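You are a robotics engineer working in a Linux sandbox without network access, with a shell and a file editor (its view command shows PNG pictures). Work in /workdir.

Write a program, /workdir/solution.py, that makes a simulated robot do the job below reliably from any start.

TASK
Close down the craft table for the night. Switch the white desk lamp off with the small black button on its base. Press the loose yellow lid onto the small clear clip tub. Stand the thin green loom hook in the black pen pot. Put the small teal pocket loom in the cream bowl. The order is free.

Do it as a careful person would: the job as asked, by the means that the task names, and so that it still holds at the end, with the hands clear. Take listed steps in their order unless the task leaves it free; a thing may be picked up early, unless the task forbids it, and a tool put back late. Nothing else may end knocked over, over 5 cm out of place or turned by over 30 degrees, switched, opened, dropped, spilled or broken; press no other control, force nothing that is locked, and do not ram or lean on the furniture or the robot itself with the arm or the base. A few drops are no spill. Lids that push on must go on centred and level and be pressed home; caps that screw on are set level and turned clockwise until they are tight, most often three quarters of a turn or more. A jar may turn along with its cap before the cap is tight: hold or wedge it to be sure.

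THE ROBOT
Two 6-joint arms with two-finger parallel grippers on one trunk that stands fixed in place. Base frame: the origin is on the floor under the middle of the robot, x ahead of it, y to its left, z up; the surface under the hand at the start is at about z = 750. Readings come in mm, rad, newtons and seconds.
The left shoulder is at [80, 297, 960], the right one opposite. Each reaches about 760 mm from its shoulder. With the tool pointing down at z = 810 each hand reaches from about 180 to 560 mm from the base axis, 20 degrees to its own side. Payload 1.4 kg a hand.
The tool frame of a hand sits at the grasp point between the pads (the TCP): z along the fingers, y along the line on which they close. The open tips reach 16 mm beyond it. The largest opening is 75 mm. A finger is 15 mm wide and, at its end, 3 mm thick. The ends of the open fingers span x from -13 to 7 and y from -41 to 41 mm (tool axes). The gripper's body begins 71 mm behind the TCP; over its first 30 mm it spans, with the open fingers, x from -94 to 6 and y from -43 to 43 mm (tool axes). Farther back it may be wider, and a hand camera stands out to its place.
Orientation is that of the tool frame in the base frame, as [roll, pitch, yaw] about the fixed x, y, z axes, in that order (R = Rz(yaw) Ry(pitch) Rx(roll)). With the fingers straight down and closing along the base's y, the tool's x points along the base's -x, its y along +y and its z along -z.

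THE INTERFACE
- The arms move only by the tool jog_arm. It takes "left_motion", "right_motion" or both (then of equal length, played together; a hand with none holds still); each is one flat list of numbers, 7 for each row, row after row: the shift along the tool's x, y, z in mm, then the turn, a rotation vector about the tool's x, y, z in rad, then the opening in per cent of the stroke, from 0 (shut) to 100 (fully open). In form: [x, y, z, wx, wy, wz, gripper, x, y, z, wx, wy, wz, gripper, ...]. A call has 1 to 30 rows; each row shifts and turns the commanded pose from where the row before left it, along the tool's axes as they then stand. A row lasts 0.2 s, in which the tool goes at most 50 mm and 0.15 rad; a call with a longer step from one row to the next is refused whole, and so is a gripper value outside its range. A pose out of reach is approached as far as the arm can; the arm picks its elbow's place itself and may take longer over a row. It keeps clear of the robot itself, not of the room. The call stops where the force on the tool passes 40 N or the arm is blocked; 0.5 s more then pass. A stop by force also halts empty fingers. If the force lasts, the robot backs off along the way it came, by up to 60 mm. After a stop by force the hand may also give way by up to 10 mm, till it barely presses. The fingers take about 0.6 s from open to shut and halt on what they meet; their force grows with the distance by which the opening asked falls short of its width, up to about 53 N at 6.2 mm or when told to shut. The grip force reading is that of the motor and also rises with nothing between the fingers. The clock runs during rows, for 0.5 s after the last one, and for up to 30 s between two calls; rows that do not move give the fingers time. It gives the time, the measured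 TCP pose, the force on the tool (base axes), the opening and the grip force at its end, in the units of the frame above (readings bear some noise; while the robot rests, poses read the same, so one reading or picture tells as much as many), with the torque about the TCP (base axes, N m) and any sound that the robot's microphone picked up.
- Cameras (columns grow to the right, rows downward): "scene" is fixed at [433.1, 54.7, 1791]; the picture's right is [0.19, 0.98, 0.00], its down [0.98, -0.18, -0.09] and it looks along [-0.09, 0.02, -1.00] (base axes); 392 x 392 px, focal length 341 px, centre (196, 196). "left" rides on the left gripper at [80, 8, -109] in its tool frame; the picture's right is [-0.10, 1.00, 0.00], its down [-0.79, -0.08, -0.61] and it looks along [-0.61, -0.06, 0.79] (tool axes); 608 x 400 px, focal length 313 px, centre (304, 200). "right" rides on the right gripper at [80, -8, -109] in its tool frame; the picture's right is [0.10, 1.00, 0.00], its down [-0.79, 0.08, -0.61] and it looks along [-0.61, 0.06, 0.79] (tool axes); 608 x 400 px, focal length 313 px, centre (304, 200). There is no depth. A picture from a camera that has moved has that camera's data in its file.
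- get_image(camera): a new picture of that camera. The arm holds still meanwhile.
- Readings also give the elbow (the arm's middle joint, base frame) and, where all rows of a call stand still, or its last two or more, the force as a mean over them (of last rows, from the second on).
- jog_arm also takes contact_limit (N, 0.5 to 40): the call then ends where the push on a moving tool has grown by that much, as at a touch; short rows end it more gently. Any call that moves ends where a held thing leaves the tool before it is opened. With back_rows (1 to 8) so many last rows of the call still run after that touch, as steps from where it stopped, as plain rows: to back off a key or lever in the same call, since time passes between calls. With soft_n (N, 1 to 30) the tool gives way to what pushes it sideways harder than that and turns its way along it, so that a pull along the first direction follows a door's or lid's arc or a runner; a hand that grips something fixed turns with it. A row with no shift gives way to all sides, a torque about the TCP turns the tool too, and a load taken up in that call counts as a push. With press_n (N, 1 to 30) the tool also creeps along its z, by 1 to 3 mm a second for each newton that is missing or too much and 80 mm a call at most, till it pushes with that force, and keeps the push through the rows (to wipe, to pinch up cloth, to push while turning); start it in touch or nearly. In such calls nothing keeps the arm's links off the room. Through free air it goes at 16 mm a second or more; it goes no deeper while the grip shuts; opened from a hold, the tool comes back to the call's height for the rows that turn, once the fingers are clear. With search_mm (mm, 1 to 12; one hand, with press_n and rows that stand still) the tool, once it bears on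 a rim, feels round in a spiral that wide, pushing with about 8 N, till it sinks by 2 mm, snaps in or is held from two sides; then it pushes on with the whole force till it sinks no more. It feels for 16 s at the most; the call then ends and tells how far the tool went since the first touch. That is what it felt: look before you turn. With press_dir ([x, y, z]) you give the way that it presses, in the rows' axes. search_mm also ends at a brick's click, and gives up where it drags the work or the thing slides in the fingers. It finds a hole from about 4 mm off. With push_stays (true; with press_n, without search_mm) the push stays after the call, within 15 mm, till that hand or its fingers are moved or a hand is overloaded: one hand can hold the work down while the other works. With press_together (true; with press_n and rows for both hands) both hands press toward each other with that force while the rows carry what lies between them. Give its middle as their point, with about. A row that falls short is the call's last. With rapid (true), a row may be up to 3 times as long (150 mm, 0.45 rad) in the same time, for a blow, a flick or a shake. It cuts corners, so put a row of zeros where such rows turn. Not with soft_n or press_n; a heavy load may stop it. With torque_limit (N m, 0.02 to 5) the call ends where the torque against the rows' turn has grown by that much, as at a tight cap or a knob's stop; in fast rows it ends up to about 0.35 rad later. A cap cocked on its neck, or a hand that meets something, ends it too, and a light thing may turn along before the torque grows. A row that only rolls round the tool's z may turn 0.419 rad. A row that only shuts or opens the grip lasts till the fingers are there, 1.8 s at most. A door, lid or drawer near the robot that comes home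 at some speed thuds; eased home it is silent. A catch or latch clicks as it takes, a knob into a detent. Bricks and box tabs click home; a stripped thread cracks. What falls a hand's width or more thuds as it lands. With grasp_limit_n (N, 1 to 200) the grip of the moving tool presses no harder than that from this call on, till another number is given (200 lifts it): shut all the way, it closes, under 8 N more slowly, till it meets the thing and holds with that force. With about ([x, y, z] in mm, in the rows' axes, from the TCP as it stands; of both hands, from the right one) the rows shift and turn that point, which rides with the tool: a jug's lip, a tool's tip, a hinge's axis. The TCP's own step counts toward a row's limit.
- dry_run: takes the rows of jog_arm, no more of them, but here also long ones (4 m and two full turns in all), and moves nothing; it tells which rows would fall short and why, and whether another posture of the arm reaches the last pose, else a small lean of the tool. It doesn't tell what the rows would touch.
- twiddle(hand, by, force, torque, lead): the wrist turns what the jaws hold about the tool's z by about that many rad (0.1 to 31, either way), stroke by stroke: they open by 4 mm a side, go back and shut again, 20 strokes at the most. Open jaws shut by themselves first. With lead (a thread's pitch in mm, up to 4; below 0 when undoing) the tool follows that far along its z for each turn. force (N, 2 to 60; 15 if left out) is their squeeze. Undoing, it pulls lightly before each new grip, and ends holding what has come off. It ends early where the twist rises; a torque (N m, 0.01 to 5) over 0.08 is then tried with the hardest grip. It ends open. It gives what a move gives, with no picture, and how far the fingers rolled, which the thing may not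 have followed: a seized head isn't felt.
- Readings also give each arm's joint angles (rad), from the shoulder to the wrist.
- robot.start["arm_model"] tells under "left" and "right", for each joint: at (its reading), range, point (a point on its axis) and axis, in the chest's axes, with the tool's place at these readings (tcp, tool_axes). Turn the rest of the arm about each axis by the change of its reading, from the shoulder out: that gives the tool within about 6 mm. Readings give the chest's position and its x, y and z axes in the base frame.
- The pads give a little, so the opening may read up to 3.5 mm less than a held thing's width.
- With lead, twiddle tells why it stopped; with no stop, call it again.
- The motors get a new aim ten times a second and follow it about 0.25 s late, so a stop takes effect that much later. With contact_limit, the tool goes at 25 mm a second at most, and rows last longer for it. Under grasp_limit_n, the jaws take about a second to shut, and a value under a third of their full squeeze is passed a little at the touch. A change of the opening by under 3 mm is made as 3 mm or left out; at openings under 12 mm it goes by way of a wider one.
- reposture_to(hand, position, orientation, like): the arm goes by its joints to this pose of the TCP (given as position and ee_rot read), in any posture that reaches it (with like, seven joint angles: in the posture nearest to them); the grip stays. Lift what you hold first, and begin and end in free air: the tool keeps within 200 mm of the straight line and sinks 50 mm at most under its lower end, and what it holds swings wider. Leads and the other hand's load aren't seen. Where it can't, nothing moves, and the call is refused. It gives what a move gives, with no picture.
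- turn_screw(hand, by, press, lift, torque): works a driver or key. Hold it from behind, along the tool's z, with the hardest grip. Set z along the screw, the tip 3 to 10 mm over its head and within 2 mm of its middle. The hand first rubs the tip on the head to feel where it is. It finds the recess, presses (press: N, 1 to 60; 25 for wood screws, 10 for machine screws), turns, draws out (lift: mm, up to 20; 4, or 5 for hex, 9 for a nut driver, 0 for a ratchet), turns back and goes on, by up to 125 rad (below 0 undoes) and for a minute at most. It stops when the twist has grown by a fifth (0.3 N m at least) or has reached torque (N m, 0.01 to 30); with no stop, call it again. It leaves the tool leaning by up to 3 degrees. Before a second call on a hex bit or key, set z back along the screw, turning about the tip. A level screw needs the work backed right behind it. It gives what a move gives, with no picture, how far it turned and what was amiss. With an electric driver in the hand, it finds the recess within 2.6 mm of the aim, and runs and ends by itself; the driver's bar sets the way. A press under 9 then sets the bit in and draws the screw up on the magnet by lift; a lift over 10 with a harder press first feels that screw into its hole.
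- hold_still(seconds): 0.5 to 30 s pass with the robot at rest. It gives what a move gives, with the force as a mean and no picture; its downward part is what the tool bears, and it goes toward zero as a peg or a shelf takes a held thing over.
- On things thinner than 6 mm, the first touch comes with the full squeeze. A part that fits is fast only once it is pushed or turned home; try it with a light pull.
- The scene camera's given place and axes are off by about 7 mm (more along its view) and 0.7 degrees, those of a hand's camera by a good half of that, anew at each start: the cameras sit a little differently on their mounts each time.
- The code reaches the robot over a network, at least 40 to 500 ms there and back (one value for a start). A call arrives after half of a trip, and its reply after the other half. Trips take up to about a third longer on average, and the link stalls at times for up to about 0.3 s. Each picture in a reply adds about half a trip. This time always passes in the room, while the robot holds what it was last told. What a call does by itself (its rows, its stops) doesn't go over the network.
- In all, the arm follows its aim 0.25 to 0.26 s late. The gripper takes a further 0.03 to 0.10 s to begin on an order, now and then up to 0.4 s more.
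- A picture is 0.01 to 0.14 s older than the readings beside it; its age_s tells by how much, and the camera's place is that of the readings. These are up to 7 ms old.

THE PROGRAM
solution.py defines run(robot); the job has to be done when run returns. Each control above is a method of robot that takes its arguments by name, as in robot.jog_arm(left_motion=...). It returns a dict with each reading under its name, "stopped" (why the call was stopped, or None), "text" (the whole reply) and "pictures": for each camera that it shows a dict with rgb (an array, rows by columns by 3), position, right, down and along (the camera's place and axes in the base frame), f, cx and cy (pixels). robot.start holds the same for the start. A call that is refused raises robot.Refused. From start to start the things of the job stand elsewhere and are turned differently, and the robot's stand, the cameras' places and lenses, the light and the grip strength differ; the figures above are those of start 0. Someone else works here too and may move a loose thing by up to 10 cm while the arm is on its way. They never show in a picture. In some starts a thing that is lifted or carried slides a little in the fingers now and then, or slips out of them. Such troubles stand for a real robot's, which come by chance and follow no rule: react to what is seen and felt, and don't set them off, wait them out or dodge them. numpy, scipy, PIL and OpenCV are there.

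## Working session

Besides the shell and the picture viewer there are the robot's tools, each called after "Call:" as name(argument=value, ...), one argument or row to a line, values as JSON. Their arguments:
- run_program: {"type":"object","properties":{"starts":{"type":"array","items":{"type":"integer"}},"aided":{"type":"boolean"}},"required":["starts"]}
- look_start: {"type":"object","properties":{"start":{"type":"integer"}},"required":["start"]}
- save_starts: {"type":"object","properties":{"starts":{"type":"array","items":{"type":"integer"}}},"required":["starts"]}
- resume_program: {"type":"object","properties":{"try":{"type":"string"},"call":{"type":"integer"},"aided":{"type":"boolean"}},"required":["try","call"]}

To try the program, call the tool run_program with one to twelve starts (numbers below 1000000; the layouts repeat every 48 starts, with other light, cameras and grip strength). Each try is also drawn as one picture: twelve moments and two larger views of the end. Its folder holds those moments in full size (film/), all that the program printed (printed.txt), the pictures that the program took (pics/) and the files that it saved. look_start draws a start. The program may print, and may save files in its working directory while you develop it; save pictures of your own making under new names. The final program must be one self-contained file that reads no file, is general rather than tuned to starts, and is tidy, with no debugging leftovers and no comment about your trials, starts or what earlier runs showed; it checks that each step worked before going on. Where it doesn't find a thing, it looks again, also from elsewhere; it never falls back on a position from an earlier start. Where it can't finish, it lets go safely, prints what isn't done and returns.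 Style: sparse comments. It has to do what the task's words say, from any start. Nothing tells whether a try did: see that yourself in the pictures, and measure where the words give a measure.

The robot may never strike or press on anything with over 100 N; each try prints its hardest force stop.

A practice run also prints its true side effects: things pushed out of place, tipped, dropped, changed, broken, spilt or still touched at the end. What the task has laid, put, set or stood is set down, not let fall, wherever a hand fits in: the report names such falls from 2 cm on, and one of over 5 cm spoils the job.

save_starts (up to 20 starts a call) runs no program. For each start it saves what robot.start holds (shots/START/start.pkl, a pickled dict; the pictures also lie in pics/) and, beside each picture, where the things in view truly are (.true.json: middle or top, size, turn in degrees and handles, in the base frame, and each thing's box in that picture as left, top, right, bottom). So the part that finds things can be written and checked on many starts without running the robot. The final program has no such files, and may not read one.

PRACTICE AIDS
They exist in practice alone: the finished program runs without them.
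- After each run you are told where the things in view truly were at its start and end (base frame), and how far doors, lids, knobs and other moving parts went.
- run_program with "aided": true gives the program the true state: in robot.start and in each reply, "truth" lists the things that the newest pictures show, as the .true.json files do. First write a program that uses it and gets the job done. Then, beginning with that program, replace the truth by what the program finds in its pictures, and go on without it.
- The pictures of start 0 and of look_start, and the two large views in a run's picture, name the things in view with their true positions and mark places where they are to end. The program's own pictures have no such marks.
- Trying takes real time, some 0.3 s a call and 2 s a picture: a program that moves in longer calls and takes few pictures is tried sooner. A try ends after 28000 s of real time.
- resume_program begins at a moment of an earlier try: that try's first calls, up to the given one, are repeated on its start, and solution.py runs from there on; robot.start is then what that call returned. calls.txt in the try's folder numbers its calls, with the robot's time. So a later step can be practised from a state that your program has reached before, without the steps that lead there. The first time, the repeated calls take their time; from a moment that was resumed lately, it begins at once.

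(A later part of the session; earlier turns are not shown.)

```bash
cd /workdir; cat src/a_kin.py src/b_calib.py
```

```text
"""Close down the craft table: lid on the tub, loom in the bowl, hook in the pot, lamp off.

Lengths are in mm, angles in rad. The arms are calibrated on the spot from the grain of the
table top, so that things and hands are known in one frame.
"""
import copy
import itertools

import cv2
import numpy as np
from scipy.optimize import least_squares
from scipy.spatial.distance import cdist
from scipy.spatial.transform import Rotation

TABLE = 750.0
HANDS = ("left", "right")
SIDE = {"left": 1, "right": -1}
OTHER = {"left": "right", "right": "left"}
UP = np.array([0.0, 0.0, 1.0])
DEG = np.pi / 180


class Trouble(Exception):
    """A step did not work out."""


# ---------------------------------------------------------------- kinematics

JOINTS = [0, 1, 3, 4, 5, 6]
LOW = np.array([-2.583, -1.536, 0.035, -1.536, 0.035, -2.059])
HIGH = np.array([3.019, 2.059, 3.054, 1.536, 3.107, 2.059])
FLANGE = np.array([[0.0, 0, 1], [0, 1, 0], [-1, 0, 0]])
WRIST_TO_TCP = np.array([44.0, 0, 166.4])
STROKE = 75.0


def turn(axis, angle):
    """Rotation matrices about x, y or z (0, 1, 2), for any array of angles."""
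    i, j = (axis + 1) % 3, (axis + 2) % 3
    m = np.zeros(np.shape(angle) + (3, 3))
    m[..., axis, axis] = 1
    m[..., i, i] = m[..., j, j] = np.cos(angle)
    m[..., j, i] = np.sin(angle)
    m[..., i, j] = -m[..., j, i]
    return m


def exp_rot(v):
    return Rotation.from_rotvec(v).as_matrix()


def log_rot(m):
    return Rotation.from_matrix(m).as_rotvec()


def apply(m, v):
    return np.einsum("...ij,...j->...i", m, v)


def unit(v):
    return v / np.linalg.norm(v, axis=-1, keepdims=True)


def norm(v):
    return np.linalg.norm(v, axis=-1)


def heading(angle):
    return np.array([np.cos(angle), np.sin(angle), 0.0])


def bearing(v):
    return np.arctan2(v[1], v[0])


def wrap(angle):
    return (angle + np.pi) % (2 * np.pi) - np.pi


def at_height(p, z):
    return np.array([p[0], p[1], z])


def shoulder(hand):
    return np.array([60.0, 300.0 * SIDE[hand], 960.0])


def aim(yaw, tilt=0.0, roll=0.0):
    """Tool axes with the fingers down, swung by tilt towards yaw, then rolled."""
    return turn(2, yaw) @ turn(1, -tilt) @ np.diag([-1.0, 1, -1]) @ turn(2, roll)


def links(hand, q):
    """Origins and axes of upper arm, forearm, wrist and tool."""
    s = SIDE[hand]
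    base = turn(2, -s * q[..., 0])
    p1, r1 = shoulder(hand) + 20 * base[..., 0], base @ turn(1, q[..., 1])
    p2, r2 = p1 + 264 * r1[..., 2], r1 @ turn(1, q[..., 2] - np.pi / 2)
    p3, r3 = p2 + r2 @ [245.0, 0, 60], r2 @ turn(1, q[..., 3])
    r4 = r3 @ turn(2, s * (q[..., 4] - np.pi / 2)) @ turn(0, -s * q[..., 5]) @ FLANGE
    return (p1, r1), (p2, r2), (p3, r3), (p3 + 74 * r3[..., 0] + r4 @ WRIST_TO_TCP, r4)


def forward(hand, q):
    return links(hand, q)[-1]


def inverse(hand, p, rot):
    """Elbow-up joint angles for a tool pose; NaN where it is too far."""
    s = SIDE[hand]
    w = p - rot @ WRIST_TO_TCP - shoulder(hand)
    swing = np.arctan2(w[..., 1], w[..., 0])
    m = turn(2, -swing) @ rot @ FLANGE.T
    pitch = np.arctan2(-m[..., 2, 0], m[..., 0, 0])
    x = np.hypot(w[..., 0], w[..., 1]) - 20 - 74 * np.cos(pitch)
    z = w[..., 2] + 74 * np.sin(pitch)
    upper, fore = 264.0, np.hypot(245, 60)
    cosine = (x * x + z * z - upper ** 2 - fore ** 2) / (2 * upper * fore)
    bend = np.arccos(np.where(np.abs(cosine) <= 1, cosine, np.nan))
    q2 = np.arctan2(x, z) - np.arctan2(fore * np.sin(bend), upper + fore * np.cos(bend))
    q3 = bend + np.arctan2(60, 245)
    q5 = s * np.arcsin(np.clip(m[..., 1, 0], -1, 1)) + np.pi / 2
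    q6 = s * np.arctan2(m[..., 1, 2], m[..., 1, 1])
    return np.stack([-s * swing, q2, q3, pitch - q2 - q3 + np.pi / 2, q5, q6], axis=-1)


def burden(q):
    """Rough measures of the weight that shoulder, elbow and wrist bear."""
    fore = q[..., 1] + q[..., 2] - np.pi / 2
    wrist = np.cos(fore + q[..., 3]) * (0.55 + 0.45 * np.sin(q[..., 4]))
    elbow = 0.3 * wrist + np.cos(fore - 0.24)
    return np.stack([0.4 * elbow + 0.7 * np.sin(q[..., 1]), elbow, wrist], axis=-1)


def in_range(q, margin=0.04):
    return np.all((q > LOW + margin) & (q < HIGH - margin), axis=-1)


def jacobian(hand, q):
    """Shift and turn of the tool for each joint, 6 x 6."""
    p, rot = forward(hand, q)
    moved, turned = forward(hand, q + 1e-5 * np.eye(6))
    return np.hstack([moved - p, log_rot(turned @ rot.T)]).T / 1e-5


# ---------------------------------------------------------------- calibration

FINGER_TIP = np.array([5.3, 39.5, 16.0])
CORNERS = np.array([c for c in itertools.product((-1.0, 0, 1), repeat=3) if any(c)])
CORNERS = 1.1 * unit(CORNERS)


class ArmModel:
    """Where a hand and its camera truly are for given joint readings."""

    # joint zeros, sag, play, base shift, base lean, camera shift, camera turn
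    SIGMA = np.r_[[3 * DEG] * 6, [0.4 * DEG] * 3, [0.08 * DEG] * 6, [15.0] * 3, [0.5 * DEG] * 2,
                  [5.0] * 3, [0.5 * DEG] * 3]
    USUAL = np.r_[[0.0] * 6, 0.25, 0.15, 0.5, 0.1, [0.02] * 5, [0.0] * 11] * DEG

    def __init__(self, hand, start):
        self.hand = hand
        rot = Rotation.from_euler("xyz", start[hand + "_ee_rot"]).as_matrix()
        place, axes = camera_pose(start["pictures"][hand])
        self.mount = rot.T @ (place - start[hand + "_position"]), rot.T @ axes
        self.theta = self.USUAL.copy()
        self.tips = []

    @staticmethod
    def bend(q, sense, theta):
        return theta[..., :6] + (theta[..., 6:9] * burden(q)) @ np.eye(6)[1:4] - theta[..., 9:15] * sense

    def base(self, theta):
        return shoulder(self.hand) + theta[..., 15:18], turn(0, theta[..., 18]) @ turn(1, theta[..., 19])

    def frames(self, q, sense=0.0, theta=None):
        theta = self.theta if theta is None else theta
        origin, lean = self.base(theta)
        return [(origin + apply(lean, p - shoulder(self.hand)), lean @ rot)
                for p, rot in links(self.hand, q + self.bend(q, sense, theta))]

    def tool(self, q, sense=0.0, theta=None):
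        return self.frames(q, sense, theta)[-1]

    def eye(self, theta=None):
        """The camera's place and axes in the tool frame."""
        theta = self.theta if theta is None else theta
        twist = turn(0, theta[..., 23]) @ turn(1, theta[..., 24]) @ turn(2, theta[..., 25])
        return self.mount[0] + theta[..., 20:23], twist @ self.mount[1]

    def camera(self, q, sense=0.0, theta=None):
        (p, rot), (place, axes) = self.tool(q, sense, theta), self.eye(theta)
        return p + apply(rot, place), rot @ axes

    def joints(self, p, rot, sense=0.0):
        """The readings at which the tool truly has this pose."""
        origin, lean = self.base(self.theta)
        true = inverse(self.hand, shoulder(self.hand) + (p - origin) @ lean, lean.T @ rot)
        return true - self.bend(true - self.theta[:6], sense, self.theta)

    def tip_misfit(self, theta):
        place, axes = self.eye(theta)
        out = [np.zeros(theta.shape[:-1] + (0,))]
        for tip, ray in self.tips:
            seen = apply(np.swapaxes(axes, -1, -2), tip - place)
            out.append((seen[..., :2] / seen[..., 2:] - ray[:2]) / 0.0015)
        return np.concatenate(out, axis=-1)


def camera_pose(picture):
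    axes = np.array([picture["right"], picture["down"], picture["along"]]).T
    return np.array(picture["position"], float), Rotation.from_matrix(axes).as_matrix()


class View:
    """One picture with the pose of its camera."""

    def __init__(self, picture, hand=None, q=None, sense=None):
        self.rgb, self.hand, self.q, self.sense = picture["rgb"], hand, q, sense
        self.f, self.centre = picture["f"], np.array([picture["cx"], picture["cy"]]) - 0.5
        self.place, self.axes = camera_pose(picture)
        self.size = self.rgb.shape[1::-1]
        self.free = np.ones(self.rgb.shape[:2], np.uint8)
        self.slack = np.zeros(6)
        self.ties = 0

    def project(self, points):
        local = (points - self.place) @ self.axes
        return local[..., :2] / np.maximum(local[..., 2:], 1.0) * self.f + self.centre

    def local_rays(self, pixels):
        flat = (pixels - self.centre) / self.f
        return np.concatenate([flat, np.ones_like(flat[..., :1])], axis=-1)

    def rays(self, pixels):
        return self.local_rays(pixels) @ self.axes.T

    def on_plane(self, pixels, z):
        rays = self.rays(pixels)
        return self.place + rays * (z - self.place[2]) / np.minimum(rays[..., 2:], -0.02)

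    def sees(self, points):
        return sample(self.free, self.project(points)) > 0.5

    def hide(self, points, grow):
        hull = cv2.convexHull(np.clip(self.project(points), -5000, 5000).astype(np.int32))
        cv2.fillConvexPoly(self.free, hull, 0)
        cv2.polylines(self.free, [hull], True, 0, 2 * grow)

    def hide_balls(self, balls):
        for ball in balls:
            depth = (ball[:3] - self.place) @ self.axes[:, 2]
            if depth > 1.5 * ball[3]:
                self.hide(ball[:3] + ball[3] * CORNERS, 3)

    def from_above(self, image, box, step, z=TABLE):
        """The image laid onto a level plane (columns along x, rows along y), and where it counts."""
        x0, y0, x1, y1 = box
        size = int((x1 - x0) / step), int((y1 - y0) / step)
        lens = np.array([[self.f, 0, self.centre[0]], [0, self.f, self.centre[1]], [0, 0, 1]])
        warp = lens @ self.axes.T @ np.c_[np.eye(3)[:, :2] * step, [x0, y0, z] - self.place]
        flags = cv2.INTER_LINEAR | cv2.WARP_INVERSE_MAP
        flat = cv2.warpPerspective(image, warp, size, flags=flags, borderMode=cv2.BORDER_REPLICATE)
        valid = cv2.warpPerspective(self.free, warp, size, flags=cv2.WARP_INVERSE_MAP) > 0
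        depth = warp[2, 0] * np.arange(size[0]) + warp[2, 1] * np.arange(size[1])[:, None] + warp[2, 2]
        return flat, valid & (depth > 20), depth

    def grain(self, box):
        """Band-passed top view of the bare table."""
        soft = blur(self.rgb, 2.0)
        colour = soft / (soft.sum(axis=2, keepdims=True) + 30)
        usual = np.median(colour[::6, ::6][self.free[::6, ::6] > 0], axis=0)
        dark = soft.sum(axis=2) < 0.3 * np.median(soft.sum(axis=2)[self.free > 0])
        tinted = ((norm(colour - usual) > 0.04) | dark).astype(np.float32)
        gray = np.log(blur(self.rgb.mean(axis=2), np.clip(130 / (self.place[2] - TABLE), 0.3, 1.2)) + 10)
        flat, valid, depth = self.from_above(np.dstack([gray, tinted]), box, 1.0)
        band = blur(flat[..., 0], 1.2) - blur(flat[..., 0], 5.0)
        bad = ~valid | (flat[..., 1] > 0.5) | (np.abs(band) > 0.055) | (depth > 480)
        good = cv2.dilate(bad.astype(np.uint8), np.ones((9, 9), np.uint8)) == 0
        return band * good, good


def blur(image, sigma):
    return cv2.GaussianBlur(image.astype(np.float32), (0, 0), float(sigma))


def sample(image, pixels):
    """Bilinear values at pixels; 0 outside the image."""
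    at = np.nan_to_num(np.clip(pixels, -9, 9999)).reshape(1, -1, 2).astype(np.float32)
    parts = [cv2.remap(np.asarray(image, np.float32), at[:, i:i + 30000], None, cv2.INTER_LINEAR)[0]
             for i in range(0, at.shape[1], 30000)]
    return np.concatenate(parts).reshape(pixels.shape[:-1] + image.shape[2:])


def vertex(a, b, c):
    """Offset of the top of a parabola through three values."""
    return 0.5 * (a - c) / np.minimum(a - 2 * b + c, -1e-9)


def match_grain(first, second, reach, half=20):
    """Pairs of places at which two top views show the same patch of table."""
    (a, good_a), (b, good_b) = first, second
    cover = cv2.blur((good_a & good_b).astype(np.float32), (2 * half, 2 * half))
    edge = half + reach
    spots = np.argwhere(cover[edge:-edge:12, edge:-edge:12] > 0.8) * 12 + edge
    pairs = []
    for y, x in spots[np.linspace(0, len(spots) - 1, min(len(spots), 70)).astype(int)]:
        window = b[y - edge:y + edge + 1, x - edge:x + edge + 1]
        fit = cv2.matchTemplate(window, a[y - half:y + half + 1, x - half:x + half + 1], cv2.TM_CCORR_NORMED)
        j, i = np.unravel_index(fit[1:-1, 1:-1].argmax(), (2 * reach - 1,) * 2)
        if fit[j + 1, i + 1] > 0.33 and fit[j + 1, i + 1] >= fit[j:j + 3, i:i + 3].max():
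            dx, dy = i + vertex(*fit[j + 1, i:i + 3]), j + vertex(*fit[j:j + 3, i + 1])
            pairs.append([x, y, x + dx + 1 - reach, y + dy + 1 - reach])
    if len(pairs) < 10:
        return None
    pairs = np.array(pairs, np.float32)
    warp, agree = cv2.estimateAffine2D(pairs[:, :2].copy(), pairs[:, 2:].copy(), ransacReprojThreshold=1.5)
    if warp is None or agree.sum() < 9 or np.abs(warp[:, :2] - np.eye(2)).max() > 0.2:
        return None
    pairs = pairs[agree[:, 0] > 0]
    return pairs if norm(np.ptp(pairs[:, :2], axis=0)) > 55 else None


def find_tip(gray, guess):
    """Pixel of the end of a finger that points up in the picture."""
    x0, y0 = int(guess[0]) - 28, int(guess[1]) - 32
    big = cv2.resize(gray[y0:y0 + 72, x0:x0 + 56], None, fx=4, fy=4, interpolation=cv2.INTER_CUBIC)
    dark, lit = np.percentile(big[-40:], 15), np.median(big[:60])
    for _ in range(2):
        count, labels = cv2.connectedComponents((big < (dark + lit) / 2).astype(np.uint8))
        if count < 2:
            return None
        ys, xs = np.nonzero(labels == 1 + np.bincount(labels[-1], minlength=count)[1:].argmax())
        top = ys.min()
        x = int(xs[ys < top + 8].mean())
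        if not (16 <= top < 250 and 12 <= x < 212):
            return None
        dark, lit = big[top + 16:top + 28, x - 6:x + 6].mean(), np.median(big[top - 16:top - 8, x - 12:x + 12])
    cap = xs[ys < top + 10]
    if lit < 1.3 * dark or not 16 < np.ptp(cap) < 48:
        return None
    top = np.mean([ys[xs == int(cap.mean()) + d].min() for d in range(-3, 4)])
    return np.array([x0 + (cap.mean() + 0.5) / 4, y0 + top / 4]) - 0.5


class Survey:
    """All hand pictures, tied together by the table's grain, and the arm models that fit them."""

    SLACK = 0.1 * DEG
    BOX = np.array([140, -700, 900, 700])

    def __init__(self, start):
        self.models = {hand: ArmModel(hand, start) for hand in HANDS}
        self.views, self.ties = [], []
        self.grid = np.array([[x, y, TABLE] for x in range(150, 900, 20) for y in range(-690, 700, 20)])

    def footprint(self, view):
        return view.sees(self.grid) & ((self.grid - view.place) @ view.axes[:, 2] < 480)

    def add(self, view):
        view.cover = self.footprint(view)
        self.views.append(view)
        if self.tie(len(self.views) - 1):
            self.adjust()

    def tie(self, i):
        view = self.views[i]
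        if view.cover.sum() < 12:
            return False
        seen = self.grid[view.cover, :2]
        box = np.r_[seen.min(axis=0) - 70, seen.max(axis=0) + 70]
        own, found = view.grain(box), False
        done = {a + b - i for a, b, _, _ in self.ties if i in (a, b)} | {i}
        for hand, wanted in ((view.hand, 4), (OTHER[view.hand], 2)):
            shared = [((v.cover & view.cover).sum(), j) for j, v in enumerate(self.views)
                      if v.hand == hand and j not in done]
            known = sum({self.views[a].hand, self.views[b].hand} == {hand, view.hand} for a, b, _, _ in self.ties)
            for cells, j in sorted(shared, reverse=True)[:wanted]:
                other = self.views[j]
                pairs = match_grain(own, other.grain(box), 14 if known > 8 else 48) if cells >= 12 else None
                if pairs is not None:
                    a, b = (np.c_[pairs[:, k:k + 2] + box[:2], np.full(len(pairs), TABLE)] for k in (0, 2))
                    self.ties.append((i, j, view.local_rays(view.project(a)), other.local_rays(other.project(b))))
                    view.ties, other.ties, found = view.ties + 1, other.ties + 1, True
        return found

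    def retie(self):
        """Match everything anew, now that the pictures are nearly in place."""
        for i, view in enumerate(self.views):
            view.cover = self.footprint(view)
            kept = [tie for tie in self.ties if tie[0] != i]
            for _, j, _, _ in (tie for tie in self.ties if tie[0] == i):
                view.ties, self.views[j].ties = view.ties - 1, self.views[j].ties - 1
            self.ties = kept
            self.tie(i)
        self.adjust()

    def find_fingers(self, hand):
        """Pin the camera to the open fingers, which stand still in all its pictures."""
        model, views = self.models[hand], [v for v in self.views if v.hand == hand]
        gray = np.percentile([v.rgb.mean(axis=2) for v in views], 60, axis=0).astype(np.float32)
        place, axes = model.eye()
        model.tips = []
        for tip in FINGER_TIP * [1, -1, 1], FINGER_TIP:
            local = (tip - place) @ axes
            pixel = find_tip(gray, local[:2] / local[2] * views[0].f + views[0].centre)
            if pixel is not None:
                model.tips.append((tip, views[0].local_rays(pixel)))

    def place_views(self):
        """Set the camera poses; give their derivatives by model terms and joint slack."""
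        terms = len(ArmModel.SIGMA)
        slope = np.zeros((6 * len(self.views), 2 * terms + 6 * len(self.views)))
        nudge = 1e-3 * np.r_[np.zeros((1, terms + 6)), np.diag(np.r_[ArmModel.SIGMA, [self.SLACK] * 6])]
        for i, view in enumerate(self.views):
            model, first = self.models[view.hand], HANDS.index(view.hand) * terms
            place, axes = model.camera(view.q + view.slack + nudge[:, terms:], view.sense, model.theta + nudge[:, :terms])
            view.place, view.axes = place[0], axes[0]
            change = 1e3 * np.hstack([place[1:] - place[0], log_rot(axes[1:] @ axes[0].T)]).T
            slope[6 * i:6 * i + 6, first:first + terms] = change[:, :terms]
            slope[6 * i:6 * i + 6, 2 * terms + 6 * i:2 * terms + 6 * i + 6] = change[:, terms:]
        return slope

    def tie_terms(self, i, j, rays_a, rays_b):
        """Misfit of matched rays on the table and its derivative by both camera poses."""
        spots, slopes, heights = [], [], []
        for view, rays in (self.views[i], rays_a), (self.views[j], rays_b):
            rays, height = rays @ view.axes.T, view.place[2] - TABLE
            arm = rays * (-height / rays[:, 2:])
            drop = np.eye(3)[:2] - (arm[:, :2] / arm[:, 2:])[:, :, None] * UP
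            spots.append(view.place[:2] + arm[:, :2])
            slopes.append(np.concatenate([drop, np.cross(arm[:, None], drop)], axis=2))
            heights.append(height)
        misfit, slope = spots[0] - spots[1], np.concatenate([slopes[0], -slopes[1]], axis=2)
        slope[:, :, [2, 8]] -= misfit[:, :, None] / sum(heights)
        sigma = 0.0014 * sum(heights)
        return misfit / sigma, slope / sigma

    def adjust(self):
        terms, models = len(ArmModel.SIGMA), [self.models[hand] for hand in HANDS]
        for sweep in range(8):
            slope = self.place_views()
            normal, pull = np.zeros((len(slope),) * 2), np.zeros(len(slope))
            for i, j, rays_a, rays_b in self.ties:
                misfit, change = self.tie_terms(i, j, rays_a, rays_b)
                weight = 1 / (1 + (misfit ** 2).sum(axis=1) / (1 + 100 * 0.3 ** sweep))
                rows = np.r_[6 * i:6 * i + 6, 6 * j:6 * j + 6]
                weighted = (change * weight[:, None, None]).reshape(-1, 12).T
                normal[np.ix_(rows, rows)] += weighted @ change.reshape(-1, 12)
                pull[rows] += weighted @ misfit.ravel()
            state = np.concatenate([(m.theta - m.USUAL) / m.SIGMA for m in models]
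                                   + [v.slack / self.SLACK for v in self.views])
            normal, pull = slope.T @ normal @ slope + np.eye(len(state)), slope.T @ pull + state
            for k, model in enumerate(models):
                misfit = model.tip_misfit(model.theta + 1e-3 * np.r_[np.zeros((1, terms)), np.diag(model.SIGMA)])
                change, own = 1e3 * (misfit[1:] - misfit[0]), slice(k * terms, (k + 1) * terms)
                normal[own, own] += change @ change.T
                pull[own] += change @ misfit[0]
            step = np.linalg.solve(normal, pull)
            for k, model in enumerate(models):
                model.theta = model.theta - step[k * terms:(k + 1) * terms] * model.SIGMA
            for view, part in zip(self.views, step[2 * terms:].reshape(-1, 6)):
                view.slack = view.slack - part * self.SLACK
        self.place_views()
```

```bash
cd /workdir; cat src/c_arm.py
```

```text
# ---------------------------------------------------------------- motion

FINGER = np.array([[7, 0, 16], [-3, 0, 16], [7, 3, 16], [-3, 3, 16], [-50, 0, -38], [-70, 0, -56],
                   [7, 24, -55], [7, 24, -70], [-94, 24, -70]], float)
RAILS = np.array(list(itertools.product((-94.0, 7), (-45, 45), (-64, -92))))
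SHUT_TIP = np.array(list(itertools.product((-7.5, 7.5), (-3, 3), [15.7])))

# Balls (x, y, z, radius) that fill the links, each in its own frame.
FINGER_BALLS = np.array([[-3, 1, 11, 4.5], [3, 1, 11, 4.5], [-7, 1, 3, 5.5], [2, 1, 3, 5.5], [-15, 2, -6, 6],
                         [1.5, 2, -6, 6], [-22, 3, -17, 8], [0, 3, -16, 7.5], [-33, 5, -31, 10], [-17, 5, -31, 10],
                         [-2, 5, -28, 9.5], [-48, 9, -50, 14], [-27, 9, -50, 15], [-6, 9, -46, 14],
                         [-82, 10, -64, 12], [-8, 10, -64, 16]])
HAND_BALLS = np.array([[x, y, -82, 21] for x in (-76, -44, -12) for y in (-27, 0, 27)]
                      + [[-44, 0, z, 35] for z in (-115, -150, -185)]
                      + [[87, 0, -123, 22], [55, 0, -123, 10], [20, 0, -123, 10]], float)
UPPER_BALLS = np.array([[0, 0, z, 48] for z in (0, 66, 132, 198, 264)], float)
FORE_BALLS = np.array([[x, 0, 55, 42] for x in (40, 95, 150, 200)], float)
WRIST_BALLS = np.array([[0, 0, 0, 46], [64, 0, 68, 48]], float)
EMPTY = np.zeros((0, 4))


def hand_balls(opening):
    finger = FINGER_BALLS + [0, opening / 2, 0, 0]
    return np.r_[HAND_BALLS, finger, finger * [1, -1, 1, 1]]


def distance(outside):
    """Distance from a solid, given how far a point is outside it along each of its measures."""
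    return norm(np.maximum(outside, 0)) + np.minimum(outside.max(axis=-1), 0)


def placed(balls, p, rot):
    centres = p[..., None, :] + balls[:, :3] @ np.swapaxes(rot, -1, -2)
    return np.concatenate([centres, np.broadcast_to(balls[:, 3:], centres.shape[:-1] + (1,))], axis=-1)


class Arm:
    """One soft arm, steered by its joints so that friction and stiffness can be allowed for."""

    FRICTION, LOAD_FRICTION = np.array([4, 2, 2, 3, 5.5, 4.5]) * 1e-3, np.array([12.5, 4, 5]) * 1e-3
    STIFFNESS = np.array([80.0, 80, 80, 10, 10, 10]) * 1e3

    def __init__(self, robot, hand, model):
        self.robot, self.hand, self.model = robot, hand, model
        self.sense, self.drag, self.slack = np.zeros((3, 6))
        self.grip, self.load, self.heard = 100.0, EMPTY, ""
        self.read(robot.start)
        self.order = self.q

    def read(self, reply):
        hand = self.hand
        rot = Rotation.from_euler("xyz", reply[hand + "_ee_rot"]).as_matrix()
        self.q = inverse(hand, np.array(reply[hand + "_position"]), rot)
        self.opening, self.force = reply[hand + "_opening"], np.array(reply[hand + "_force"])
        self.reply = reply
        self.heard += "".join(line for line in reply["text"].splitlines() if line.startswith("heard"))

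    def pose(self):
        return self.model.tool(self.q + self.slack, self.sense)

    def point(self, local):
        p, rot = self.pose()
        return p + local @ rot.T

    def joints(self, p, rot):
        return self.model.joints(p, rot, self.sense) - self.slack

    def outline(self):
        """Corner points of both fingers and of their rails."""
        fingers = [(FINGER + [0, self.opening / 2, 0]) * [1, side, 1] for side in (1, -1)]
        return [self.point(part) for part in (*fingers, RAILS)]

    def balls(self, q, opening=None, load=None):
        hand = np.r_[hand_balls(self.opening if opening is None else opening), self.load if load is None else load]
        parts = zip((UPPER_BALLS, FORE_BALLS, WRIST_BALLS, hand), self.model.frames(q))
        return np.concatenate([placed(balls, *frame) for balls, frame in parts], axis=-2)

    def send(self, orders, **options):
        """Give the motors these aims in turn; tell whether all were carried out."""
        p, rot = forward(self.hand, np.array([self.order, *orders]))
        back = np.swapaxes(rot[:-1], 1, 2)
        rows = []
        for shift, twist in zip(apply(back, p[1:] - p[:-1]), log_rot(back @ rot[1:])):
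            n = int(max(norm(shift) / 48, norm(twist) / 0.145)) + 1
            rows += [[*shift / n @ exp_rot(twist * k / n), *twist / n, self.grip] for k in range(n)]
        self.order = orders[-1]
        for part in np.array_split(np.array(rows), (len(rows) + 29) // 30):
            self.read(self.robot.jog_arm(**{self.hand + "_motion": part.ravel().tolist()}, **options))
            if self.reply["stopped"] or "out of reach" in self.reply["text"]:
                self.order, self.drag = self.q, np.zeros(6)
                return False
        return True

    def lead(self, q):
        """The aim that overcomes the joints' friction at these angles."""
        return q + self.drag * (self.FRICTION + (self.LOAD_FRICTION * np.abs(burden(q))) @ np.eye(6)[1:4])

    def follow(self, path, extra=0.0):
        orders = []
        for last, q in zip([self.q, *path], path):
            self.drag = np.clip(self.drag + (q - last) / 0.001, -1, 1)
            self.sense = np.clip(self.sense + (q - last) / 0.002, -1, 1)
            orders.append(np.clip(self.lead(q) + extra, LOW + 0.005, HIGH - 0.005))
        if not self.send(orders):
            raise Trouble("a move was cut short")

    def glide(self, path, speed):
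        """Go along a path through free air, with a soft start and stop; speed in mm a row."""
        p, rot = forward(self.hand, path)
        twist = norm(log_rot(rot[1:] @ np.swapaxes(rot[:-1], 1, 2)))
        way = np.r_[0, np.cumsum(np.maximum(norm(np.diff(p, axis=0)), 330 * twist) + 1e-6)]
        rows = np.arange(int(way[-1] / speed) + 2)
        pace = np.cumsum(np.minimum(np.minimum(rows, rows[::-1]) * 0.4 + 0.3, 1))
        marks = pace / pace[-1] * way[-1]
        self.follow(np.stack([np.interp(marks, way, joint) for joint in path.T], axis=1))
        self.order = self.lead(self.q)

    def line(self, p, rot):
        """Joint angles along the straight way to a pose."""
        here, axes = self.pose()
        t = np.linspace(0, 1, 13)[:, None]
        path = self.joints(here + t * (p - here), exp_rot(t * log_rot(rot @ axes.T)) @ axes)
        if not in_range(path[-1], 0.005) or np.isnan(path).any():
            raise Trouble("a pose is out of reach")
        return path + (self.q - path[0]) * (1 - t)

    def shift(self, p, rot, speed=18):
        self.glide(self.line(p, rot), speed)

    def settle(self, p, rot, tolerance=0.8, slack=2.5):
        """Nudge the tool until it stands within tolerance sideways and within slack in height."""
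        for _ in range(6):
            miss = p - self.pose()[0]
            if norm(miss[:2]) < tolerance and abs(miss[2]) < slack:
                return
            self.shift(p, rot, 4)

    def torques(self, point):
        """What the joints have to give for one newton downward at a point of the tool."""
        slope, rot = jacobian(self.hand, self.q), forward(self.hand, self.q)[1]
        return -slope[2] - np.cross(slope[3:].T, rot @ point)[:, 2]

    def lower(self, p, rot):
        """Feel down to a pose in short steps, until a touch or a sound; tell the height that is left."""
        self.heard, extra, torques = "", np.zeros(6), self.torques(np.zeros(3))
        height, push = self.pose()[0][2] - p[2], 0
        for _ in range(20):
            if height < 0.6 + 0.5 * max(push, 0) or push > 3 or self.heard:
                break
            self.follow(self.line(p + max(height - 2, -0.3) * UP, rot)[[6, 12]], extra)
            height, extra = self.pose()[0][2] - p[2], self.order - self.lead(self.q)
            push = extra * self.STIFFNESS @ torques / (torques @ torques)
        if push > 2:
            self.send([self.lead(self.q)])
        self.order = self.lead(self.q)
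        return height

    def press(self, point, forces, sound, deepest):
        """Push a point of the tool straight down, ever harder, until the sound is heard; then let up."""
        give, start = self.torques(point) / self.STIFFNESS, self.point(point)
        for force in forces:
            if sound in self.heard or self.point(point)[2] < deepest or norm(self.point(point) - start) > 12:
                break
            if not self.send([self.lead(self.q) + force * give]):
                return sound in self.heard
        self.send([self.lead(self.q)])
        return sound in self.heard

    def set_grip(self, opening, **options):
        self.grip = float(np.clip(100 * opening / STROKE, 0, 100))
        self.send([self.order], **options)


class Room:
    """What the arms have to keep clear of."""

    MARGIN = 18.0
    FIXED = np.array([[-90, -440, 790, 152, 440, 858], [-80, -35, 790, -12, 35, 1700]], float)

    def __init__(self, arms):
        self.arms = arms
        # Where a thing's post is left out, its finer parts count instead.
        self.posts, self.parts, self.balls = {}, {}, {}
        # Until they are found, the pot may stand anywhere and the lamp's shade hang anywhere far out.
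        self.boxes = {"any pot": np.array([[165, -900, 0, 1000, 900, 932.0]]),
                      "any lamp": np.array([[485, -900, 1040, 1000, 900, 1300.0]]),
                      "clutter": np.array([[165, -900, 0, 1000, 900, 770.0]])}
        self.dice = np.random.default_rng(0)

    def gaps(self, balls, arm, without=(), parts=True):
        """Distance of each ball from everything but its own arm."""
        def chosen(table, *more):
            return np.concatenate([*more, *(part for name, part in table.items() if name not in without)])

        other = self.arms[OTHER[arm.hand]]
        at = balls[..., None, :3]
        posts, boxes = chosen(self.posts, EMPTY), chosen(self.boxes, self.FIXED)
        spheres = chosen(self.balls, EMPTY if "arm" in without else other.balls(other.q),
                         *(self.parts.get(name, EMPTY) for name in without if parts))
        beside = np.stack([norm(at[..., :2] - posts[:, :2]) - posts[:, 2], at[..., 2] - posts[:, 3]], axis=-1)
        gaps = [distance(beside), distance(np.maximum(boxes[:, :3] - at, at - boxes[:, 3:]))]
        gaps.append(cdist(at.reshape(-1, 3), spheres[:, :3]).reshape(*at.shape[:-2], len(spheres)) - spheres[:, 3])
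        # The fingertips may touch the table.
        gaps.append(at[..., 2] - TABLE + 15 * (balls[..., 3:] < 8))
        return np.concatenate(gaps, axis=-1).min(axis=-1) - balls[..., 3]

    def clearance(self, arm, q, without=(), opening=None, load=None):
        """Least distance for each set of joint angles; far below zero where they are out of range."""
        result, valid = np.full(q.shape[:-1], -999.0), in_range(q)
        if valid.any():
            balls = arm.balls(q[valid], opening, load)
            own = norm(balls[:, 11:, None, :3] - balls[:, None, :3, :3]) - balls[:, 11:, None, 3] - 48
            # The robot keeps off its own frame as if the fingers were open, and goes by its readings.
            hand = placed(hand_balls(STROKE), *forward(arm.hand, q[valid]))
            frame = distance(np.maximum(self.FIXED[0, :3] - hand[..., :3], hand[..., :3] - self.FIXED[0, 3:]))
            result[valid] = np.c_[self.gaps(balls, arm, without), own.min(axis=2), frame - hand[..., 3] - 9].min(axis=1)
        return result

    def route(self, arm, goal):
        """Corners of a clear way in joint space."""
        ends = np.array([arm.q, goal])
        at_ends = self.clearance(arm, np.clip(ends, LOW + 0.041, HIGH - 0.041)) - 2

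        def clear(a, b):
            path = np.linspace(a, b, int(np.abs(b - a).max() / 0.035) + 3)[1:-1]
            need = np.minimum(self.MARGIN, (at_ends + 50 * norm(path[:, None] - ends)).min(axis=1))
            return (self.clearance(arm, np.clip(path, LOW + 0.041, HIGH - 0.041)) > need).all()

        def length(vias):
            paths = [np.array([ends[0], *via, goal]) for via in vias]
            return [norm(np.diff(path, axis=0)).sum() + norm(np.diff(forward(arm.hand, path)[0], axis=0)).sum() / 200
                    for path in paths]

        if clear(*ends):
            return ends
        for spread in 0.06, 0.15, 0.3, 0.6:
            vias = ends[0] + self.dice.random((200, 1)) * (goal - ends[0]) + spread * self.dice.normal(size=(200, 6))
            vias = vias[self.clearance(arm, vias) > self.MARGIN + 6]
            leaving, arriving = [], []
            for via in vias[np.argsort(length(vias[:, None]))][:50]:
                left, arrived = clear(ends[0], via), clear(via, goal)
                if left and arrived:
                    return np.array([ends[0], via, goal])
                leaving += [via] * int(left)
                arriving += [via] * int(arrived)
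            for first, second in itertools.product(leaving[:7], arriving[:7]):
                if clear(first, second):
                    return np.array([ends[0], first, second, goal])
        raise Trouble("there is no clear way")

    def travel(self, arm, goal):
        for corner in self.route(arm, goal)[1:]:
            arm.glide(np.linspace(arm.q, corner, 25), 26 if len(arm.load) else 36)

    def vantage(self, arm, target, distance, without, dislike):
        """Cost and joint angles of the best pose for a picture of target; dislike rates the lines of sight."""
        radial = bearing(target - shoulder(arm.hand))
        options = np.array(list(itertools.product((1, 1.25, 1.6, 2.0), range(-60, 61, 30), range(-30, 71, 10),
                                                  (-80, -40, 0, 40, 80))))
        far = options[:, 0] * distance
        rot = aim(radial + options[:, 1] * DEG, options[:, 2] * DEG, options[:, 3] * DEG)
        place, axes = arm.model.eye()
        ray = rot @ axes @ unit(np.array([0, -0.42 if len(arm.load) else -0.3, 1]))
        q = arm.joints(target - far[:, None] * ray - rot @ place, rot)
        cost = (2 * np.log(options[:, 0]) + dislike(ray) + 0.1 * norm(q - arm.q)
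                + 0.002 * np.abs(options[:, [1, 3]]).sum(axis=1))
        for group in np.array_split(np.argsort(np.where(in_range(q, 0.1), cost, 99)), 20):
            sight = target - np.linspace(0.15, 0.9, 12)[:, None] * (far[:, None] * ray)[group, None]
            sight = np.concatenate([sight, np.full(sight.shape[:2] + (1,), 12.0)], axis=2)
            good = (self.clearance(arm, q[group]) > self.MARGIN + 6) & in_range(q[group], 0.1)
            good &= self.gaps(sight, arm, (*without, *self.boxes), False).min(axis=1) > -6
            if good.any():
                return cost[group[good][0]], q[group[good][0]]
        return np.inf, None
```

```bash
cd /workdir; cat src/d_see.py
```

```text
# ---------------------------------------------------------------- finding things

HUES = {"lid": (19, 36), "loom": (74, 96), "hook": (46, 68)}
# Round things: radius and height of the bright line at the rim, and how well it must show.
RIMS = {"tub": (28.4, 779.0, 0.33), "bowl": (50.7, 786.0, 0.42), "lamp": (82.0, 765.0, 0.2)}
TABLE_BOX = np.array([100.0, -640, 960, 600])
HOOK_LENGTH, HOOK_RADIUS = 128.0, 3.3
BUTTON_TOP, BUTTON_OUT = 775.0, 53.5
POT_FLOOR, MARKER_TOP, PENCIL_TOP, PENCILS_APART = 754.0, 889.0, 925.0, 86.0


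def circle(radius, z, count=48):
    angles = np.linspace(0, 2 * np.pi, count, endpoint=False)
    return np.c_[radius * np.cos(angles), radius * np.sin(angles), np.full(count, z)]


SHAPES = {"lid": np.r_[circle(31.7, 0.4), circle(32.7, 7.4), circle(32.0, 8.8)],
          "loom": np.concatenate([circle(r, z, 12) + [x, y, 0] for x in (-26.4, 26.4) for y in (-12.5, 12.5)
                                  for r, z in ((4.2, 2.5), (4.2, 5.9), (3.0, 7.4))]),
          "button": np.r_[circle(7.0, -5, 20), circle(7.0, -0.7, 20), circle(6.2, 0, 20)]}


def hued(view, kind):
    """Saturation wherever the picture has a thing's hue."""
    hue, saturation, value = cv2.split(cv2.cvtColor(cv2.GaussianBlur(view.rgb, (0, 0), 0.6), cv2.COLOR_RGB2HSV))
    return saturation * ((hue >= HUES[kind][0]) & (hue <= HUES[kind][1]) & (value > 25) & (view.free > 0))


def reddish(view):
    r, g, b = np.moveaxis(blur(view.rgb, 0.6), 2, 0)
    return np.clip(10 * (r - g - 1.5 * np.abs(g - b)) / (r + 15) - 0.5, 0, 1)


def darkish(view):
    gray = view.rgb.mean(axis=2)
    return np.clip(1.6 - 2 * gray / np.median(gray[view.free > 0]), 0, 1)


def gaudy(view):
    return np.ptp(view.rgb, axis=2) > 0.3 * view.rgb.max(axis=2) + 8


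def coloured(view, kind):
    """Masks of the patches that have a thing's colour, largest first."""
    saturation = hued(view, kind)
    count, labels, stats, _ = cv2.connectedComponentsWithStats((saturation > 50).astype(np.uint8))
    for label in 1 + np.argsort(-stats[1:, 4])[:5]:
        patch = labels == label
        level = np.percentile(saturation[patch], 70)
        if stats[label, 4] >= 30 and level > 68:
            patch &= saturation > 0.5 * level
            hull = cv2.convexHull(np.argwhere(patch)[:, ::-1].astype(np.int32))
            glare = cv2.fillConvexPoly(np.zeros_like(view.free), hull, 1) & view.free & (view.rgb[..., 1] > 235)
            yield patch | (glare > 0)


def uncut(view, width):
    return cv2.erode(view.free, np.ones((width, width), np.uint8), borderValue=0, borderType=cv2.BORDER_CONSTANT) > 0


def rim_points(view, patch):
    """The patch's outline, less the parts where something cuts it off."""
    hull = cv2.convexHull(np.argwhere(patch)[:, ::-1].astype(np.int32))
    outline = max(cv2.findContours(patch.astype(np.uint8), cv2.RETR_EXTERNAL, cv2.CHAIN_APPROX_NONE)[0], key=len)[:, 0]
    outline = outline[uncut(view, 5)[outline[:, 1], outline[:, 0]]].astype(float)
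    return outline[beyond(outline, hull[:, 0].astype(float)) > -2.5] if len(hull) > 2 else outline[:0]


def beyond(pixels, corners):
    """How far each pixel lies outside the convex hull of corners."""
    hull = corners[cv2.convexHull(corners.astype(np.float32), returnPoints=False)[:, 0]]
    normals = unit((np.roll(hull, -1, axis=0) - hull) @ [[0, -1], [1, 0]] + 1e-12)
    return (pixels @ normals.T - (hull * normals).sum(axis=1)).max(axis=1)


def fit_outline(view, patch, shape, guess, spread):
    """The parameters at which the solid shape(parameters) looks like the patch, with a weight; or None."""
    points = rim_points(view, patch)
    if len(points) < 20:
        return None

    def misfit(x):
        return np.r_[beyond(points, view.project(shape(guess + x[1:] * spread))) - 0.2 * x[0], x]

    fit = least_squares(misfit, np.zeros(len(guess) + 1), loss="soft_l1", f_scale=0.7, max_nfev=30)
    found = guess + fit.x[1:] * spread
    hull = cv2.convexHull(np.round(np.clip(view.project(shape(found)), -3000, 3000)).astype(np.int32))
    seen = cv2.fillConvexPoly(np.zeros_like(view.free), hull, 1) & view.free > 0
    area = max(cv2.contourArea(hull), 1)
    share, overlap = seen.sum() / area, (seen & patch).sum() / (seen | patch).sum()
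    error = np.percentile(np.abs(fit.fun[:len(points)]), 70)
    good = overlap > 0.7 and share > 0.3 and error < 0.6 + 0.012 * np.sqrt(area) and abs(fit.x[0]) < 8
    return (found, min(share, 1) ** 3 * area) if good else None


def spot_flat(view, kind, z=TABLE):
    """Sightings (x, y, heading, weight) of the lid or the loom lying at height z."""
    for patch in coloured(view, kind):
        spots = view.on_plane(np.argwhere(patch)[:, ::-1], z + 6)[:, :2]
        (x, y), (a, b), angle = cv2.minAreaRect(spots.astype(np.float32))
        if not 25 < max(a, b) < 110 or min(a, b) < 15:
            continue
        angle = angle * DEG + (a < b) * np.pi / 2
        fits = [fit_outline(view, patch, lambda p: SHAPES[kind] @ turn(2, p[2]).T + [p[0], p[1], z],
                            np.array([x, y, angle + extra]), np.array([30, 30, 1.0 * (kind == "loom")]))
                for extra in ([0, np.pi / 2] if kind == "loom" and max(a, b) < 58 else [0])]
        yield from ([*fit[0], fit[1]] for fit in fits if fit)


def rods(view, origin, normal):
    """Green rods as they would lie in a plane: their two ends, the thick one first, and which are cut off."""
    clear, chroma = uncut(view, 7), np.ptp(view.rgb, axis=2) / (view.rgb.max(axis=2) + 10.0)
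    for patch in coloured(view, "hook"):
        rays = view.rays(np.argwhere(patch)[:, ::-1])
        if np.abs(unit(rays) @ normal).min() < 0.25:
            continue
        points = view.place + rays * ((origin - view.place) @ normal / (rays @ normal))[:, None]
        weight = chroma[patch] * norm(points - view.place) ** 2
        middle = np.average(points, axis=0, weights=weight)
        axes = np.linalg.svd((points - middle) * np.sqrt(weight)[:, None], full_matrices=False)[2]
        along, across = axes[:2] @ (points - middle).T
        low, high = along.min(), along.max()
        if 35 < high - low < HOOK_LENGTH + 12 and 0.9 < across.std() < 4.5:
            thick_first = weight[along < low + 0.2 * (high - low)].sum() > weight[along > high - 0.2 * (high - low)].sum()
            cut = np.array([not clear[patch][end].all() for end in (along < low + 4, along > high - 4)])
            order = [0, 1] if thick_first else [1, 0]
            yield (middle + np.outer([low, high], axes[0]))[order], cut[order]


def spot_hook(view, near=None):
    """Sightings (x, y, heading, weight) of the hook's butt; its last known pose helps where only a part shows."""
    for ends, cut in rods(view, (TABLE + HOOK_RADIUS) * UP, UP):
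        length = norm(ends[1] - ends[0])
        if cut.any() or length < HOOK_LENGTH - 28:
            if near is None:
                continue
            if (ends[1] - ends[0]) @ heading(near[2]) < 0:
                ends, cut = ends[::-1], cut[::-1]
            way, known = unit(ends[1] - ends[0]), at_height(near, ends[0, 2])
            if cut[0] or norm(ends[0] - known) > 10:
                ends[0] += way * min((known - ends[0]) @ way, 0)
            if norm(ends[0] - known) > 10 or way @ heading(near[2]) < 0.98:
                continue
        yield [*ends[0, :2], bearing(ends[1] - ends[0]), (length * view.f / norm(ends[0] - view.place)) ** 2]


def consensus(sightings, period):
    """The mean of the best attested group of sightings, as (x, y, heading)."""
    if not sightings:
        return None
    sightings = np.array(sightings)
    close = cdist(sightings[:, :2], sightings[:, :2]) < 12
    group = sightings[close[(close @ sightings[:, 3] ** 0.25).argmax()]]
    mean = np.sum(group[:, 3] * np.exp(2j * np.pi * group[:, 2] / period))
    return np.r_[np.average(group[:, :2], axis=0, weights=group[:, 3]), np.angle(mean) * period / (2 * np.pi)]


def correlate(image, kernel):
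    return cv2.filter2D(image.astype(np.float32), -1, kernel.astype(np.float32), borderType=cv2.BORDER_CONSTANT)


def mean_map(views, feature, box, step, z):
    """Top view of a feature of the pictures, averaged over those that see each place."""
    total, weight = 0, 0
    for view in views:
        flat, valid, depth = view.from_above(feature(view).astype(np.float32), box, step, z)
        valid &= depth < 600
        total, weight = total + flat * valid, weight + valid
    return total / (weight + 0.3)


def ring_map(views, kind, box, step):
    """For each place in the box, how well a bright ring of the thing's size shows around it (1 at best)."""
    radius, z, _ = RIMS[kind]
    span = np.arange(-int(radius / step) - 4, int(radius / step) + 5)
    x, y = np.meshgrid(span, span)
    band = np.exp(-0.5 * ((np.hypot(x, y) - radius / step) / 0.8) ** 2)
    band, double = band / band.sum(), 2 * np.arctan2(y, x)
    total, weight = 0, 0
    for view in views:
        width = np.clip((view.place[2] - z) / view.f * 1.1, 0.7 * step, 3)
        flat, valid, depth = view.from_above(np.log(blur(view.rgb.mean(axis=2), 0.5) + 15), box, step, z)
        flat = blur(flat, width / step)
        xx, xy, yy = (cv2.Sobel(flat, -1, i, 2 - i) * (width / step) ** 2 / 4 for i in (2, 1, 0))
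        valid = cv2.erode((valid & (depth < 620)).astype(np.uint8), np.ones((5, 5), np.uint8))
        strength = valid / (np.sqrt(xx ** 2 + 2 * xy ** 2 + yy ** 2) + 0.004)
        score = -(correlate(0.25 * (xx + yy) * strength, band)
                  + correlate(0.75 * (xx - yy) * strength, band * np.cos(double))
                  + correlate(1.5 * xy * strength, band * np.sin(double)))
        trust = (300 / np.maximum(depth, 150)) ** 2
        total, weight = total + trust * score, weight + trust * correlate(valid, band)
    return total / (weight + 0.35) * np.clip(1 - 2 * blur(mean_map(views, gaudy, box, step, z), 10 / step), 0, 1) ** (kind == "tub")


def peaks(image, box, step, count, apart):
    """The highest tops of a top view, as (x, y, height)."""
    rest, found = image[1:-1, 1:-1].copy(), []
    for _ in range(count):
        j, i = np.array(np.unravel_index(rest.argmax(), rest.shape)) + 1
        shift = np.clip([vertex(*image[j, i - 1:i + 2]), vertex(*image[j - 1:j + 2, i])], -1, 1)
        found.append(np.r_[box[:2] + step * (shift + [i, j]), image[j, i]])
        cv2.circle(rest, (int(i - 1), int(j - 1)), int(apart / step), -9, -1)
    return found


def around(p, reach):
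    return np.r_[p[:2] - reach, p[:2] + reach]


def measure_ring(views, kind, near):
    box, step = around(near, RIMS[kind][0] + 40), RIMS[kind][0] / 56
    x, y, score = peaks(ring_map(views, kind, box, step), box, step, 1, 5)[0]
    return np.array([x, y, 0.0]) if score > RIMS[kind][2] else None


def measure_pot(views, near):
    """The pot's middle, the red cap of its marker and the erasers of its two pencils, as x, y in a row."""
    box = around(near, 85)
    cap = peaks(blur(mean_map(views, reddish, box, 1, MARKER_TOP - 2), 5), box, 1, 1, 5)[0]
    tips = peaks(blur(mean_map(views, reddish, box, 1, PENCIL_TOP - 4), 2.5), box, 1, 12, 10)
    score, a, b = max(((a[2] * b[2] * np.exp(-((norm(a[:2] - b[:2]) - PENCILS_APART) / 14) ** 2
                                              - ((norm((a + b)[:2] / 2 - cap[:2]) - 16) / 12) ** 2), a, b)
                       for a, b in itertools.combinations(tips, 2)), key=lambda pair: pair[0])
    return np.r_[(a + b)[:2] / 2, cap[:2], a[:2], b[:2]] if cap[2] > 0.5 and score > 0.15 else None


def dark_spot(view):
    gray = blur(view.rgb.mean(axis=2), 0.6)
    return np.clip(2 - 3 * gray / (cv2.morphologyEx(gray, cv2.MORPH_CLOSE, np.ones((45, 45), np.uint8)) + 1), 0, 1)


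def measure_lamp(views, near):
    """The button's place and the heading from it to the middle of the lamp's base."""
    base = measure_ring(views, "lamp", near)
    if base is None:
        return None
    box = around(base, 70)
    spots = blur(mean_map(views, dark_spot, box, 1, BUTTON_TOP - 2), 4)
    spots = spots - blur(spots, 10)
    spots[np.abs(np.hypot(*(np.indices(spots.shape) - 70)) - BUTTON_OUT) > 9] = 0
    button = peaks(spots, box, 1, 1, 5)[0]
    return np.r_[button[:2], bearing(base - button)] if button[2] > 0.15 else None


def measure_button(view, near):
    count, labels, stats, centres = cv2.connectedComponentsWithStats(((dark_spot(view) > 0.5) & (view.free > 0)).astype(np.uint8))
    spots = view.on_plane(centres, BUTTON_TOP - 2)[:, :2]
    for label in np.flatnonzero((norm(spots - near[:2]) < 25) & (stats[:, 4] > 40) & (stats[:, 4] < 2500)):
        fit = fit_outline(view, labels == label, lambda p: SHAPES["button"] + [*p, BUTTON_TOP], spots[label], np.full(2, 20))
        if fit:
            return np.r_[fit[0], near[2]]
    return None


def measure(views, kind, near, known=None):
    """A thing's pose from pictures of the place near, or None."""
    if kind == "hook":
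        return consensus([seen for view in views for seen in spot_hook(view, known)], 2 * np.pi)
    if kind in HUES:
        return consensus([seen for view in views for seen in spot_flat(view, kind)], np.pi)
    if kind == "pot":
        return measure_pot(views, near)
    return measure_lamp(views, near) if kind == "lamp" else measure_ring(views, kind, near)


def middle(kind, pose):
    return pose[:2] + {"hook": HOOK_LENGTH / 2, "lamp": BUTTON_OUT}.get(kind, 0) * heading(pose[2])[:2]


def hints(views, kind, box=TABLE_BOX):
    """Places where a thing may be, the likeliest first."""
    step, first = 1.5, []
    if kind in HUES:
        pose = measure(views, kind, None)
        first = [] if pose is None else [middle(kind, pose)]
        image, least = blur(mean_map(views, lambda view: hued(view, kind) > 80, box, step, TABLE + 6), 12), 0.03
    elif kind == "pot":
        image = blur(mean_map(views, reddish, box, step, MARKER_TOP - 2), 3) * blur(mean_map(views, darkish, box, step, 800), 10)
        least = 0.15
    else:
        image, least = ring_map(views, kind, box, step), 0.45 * RIMS[kind][2]
    return first + [top[:2] for top in peaks(image, box, step, 3, 50) if top[2] > least]
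```

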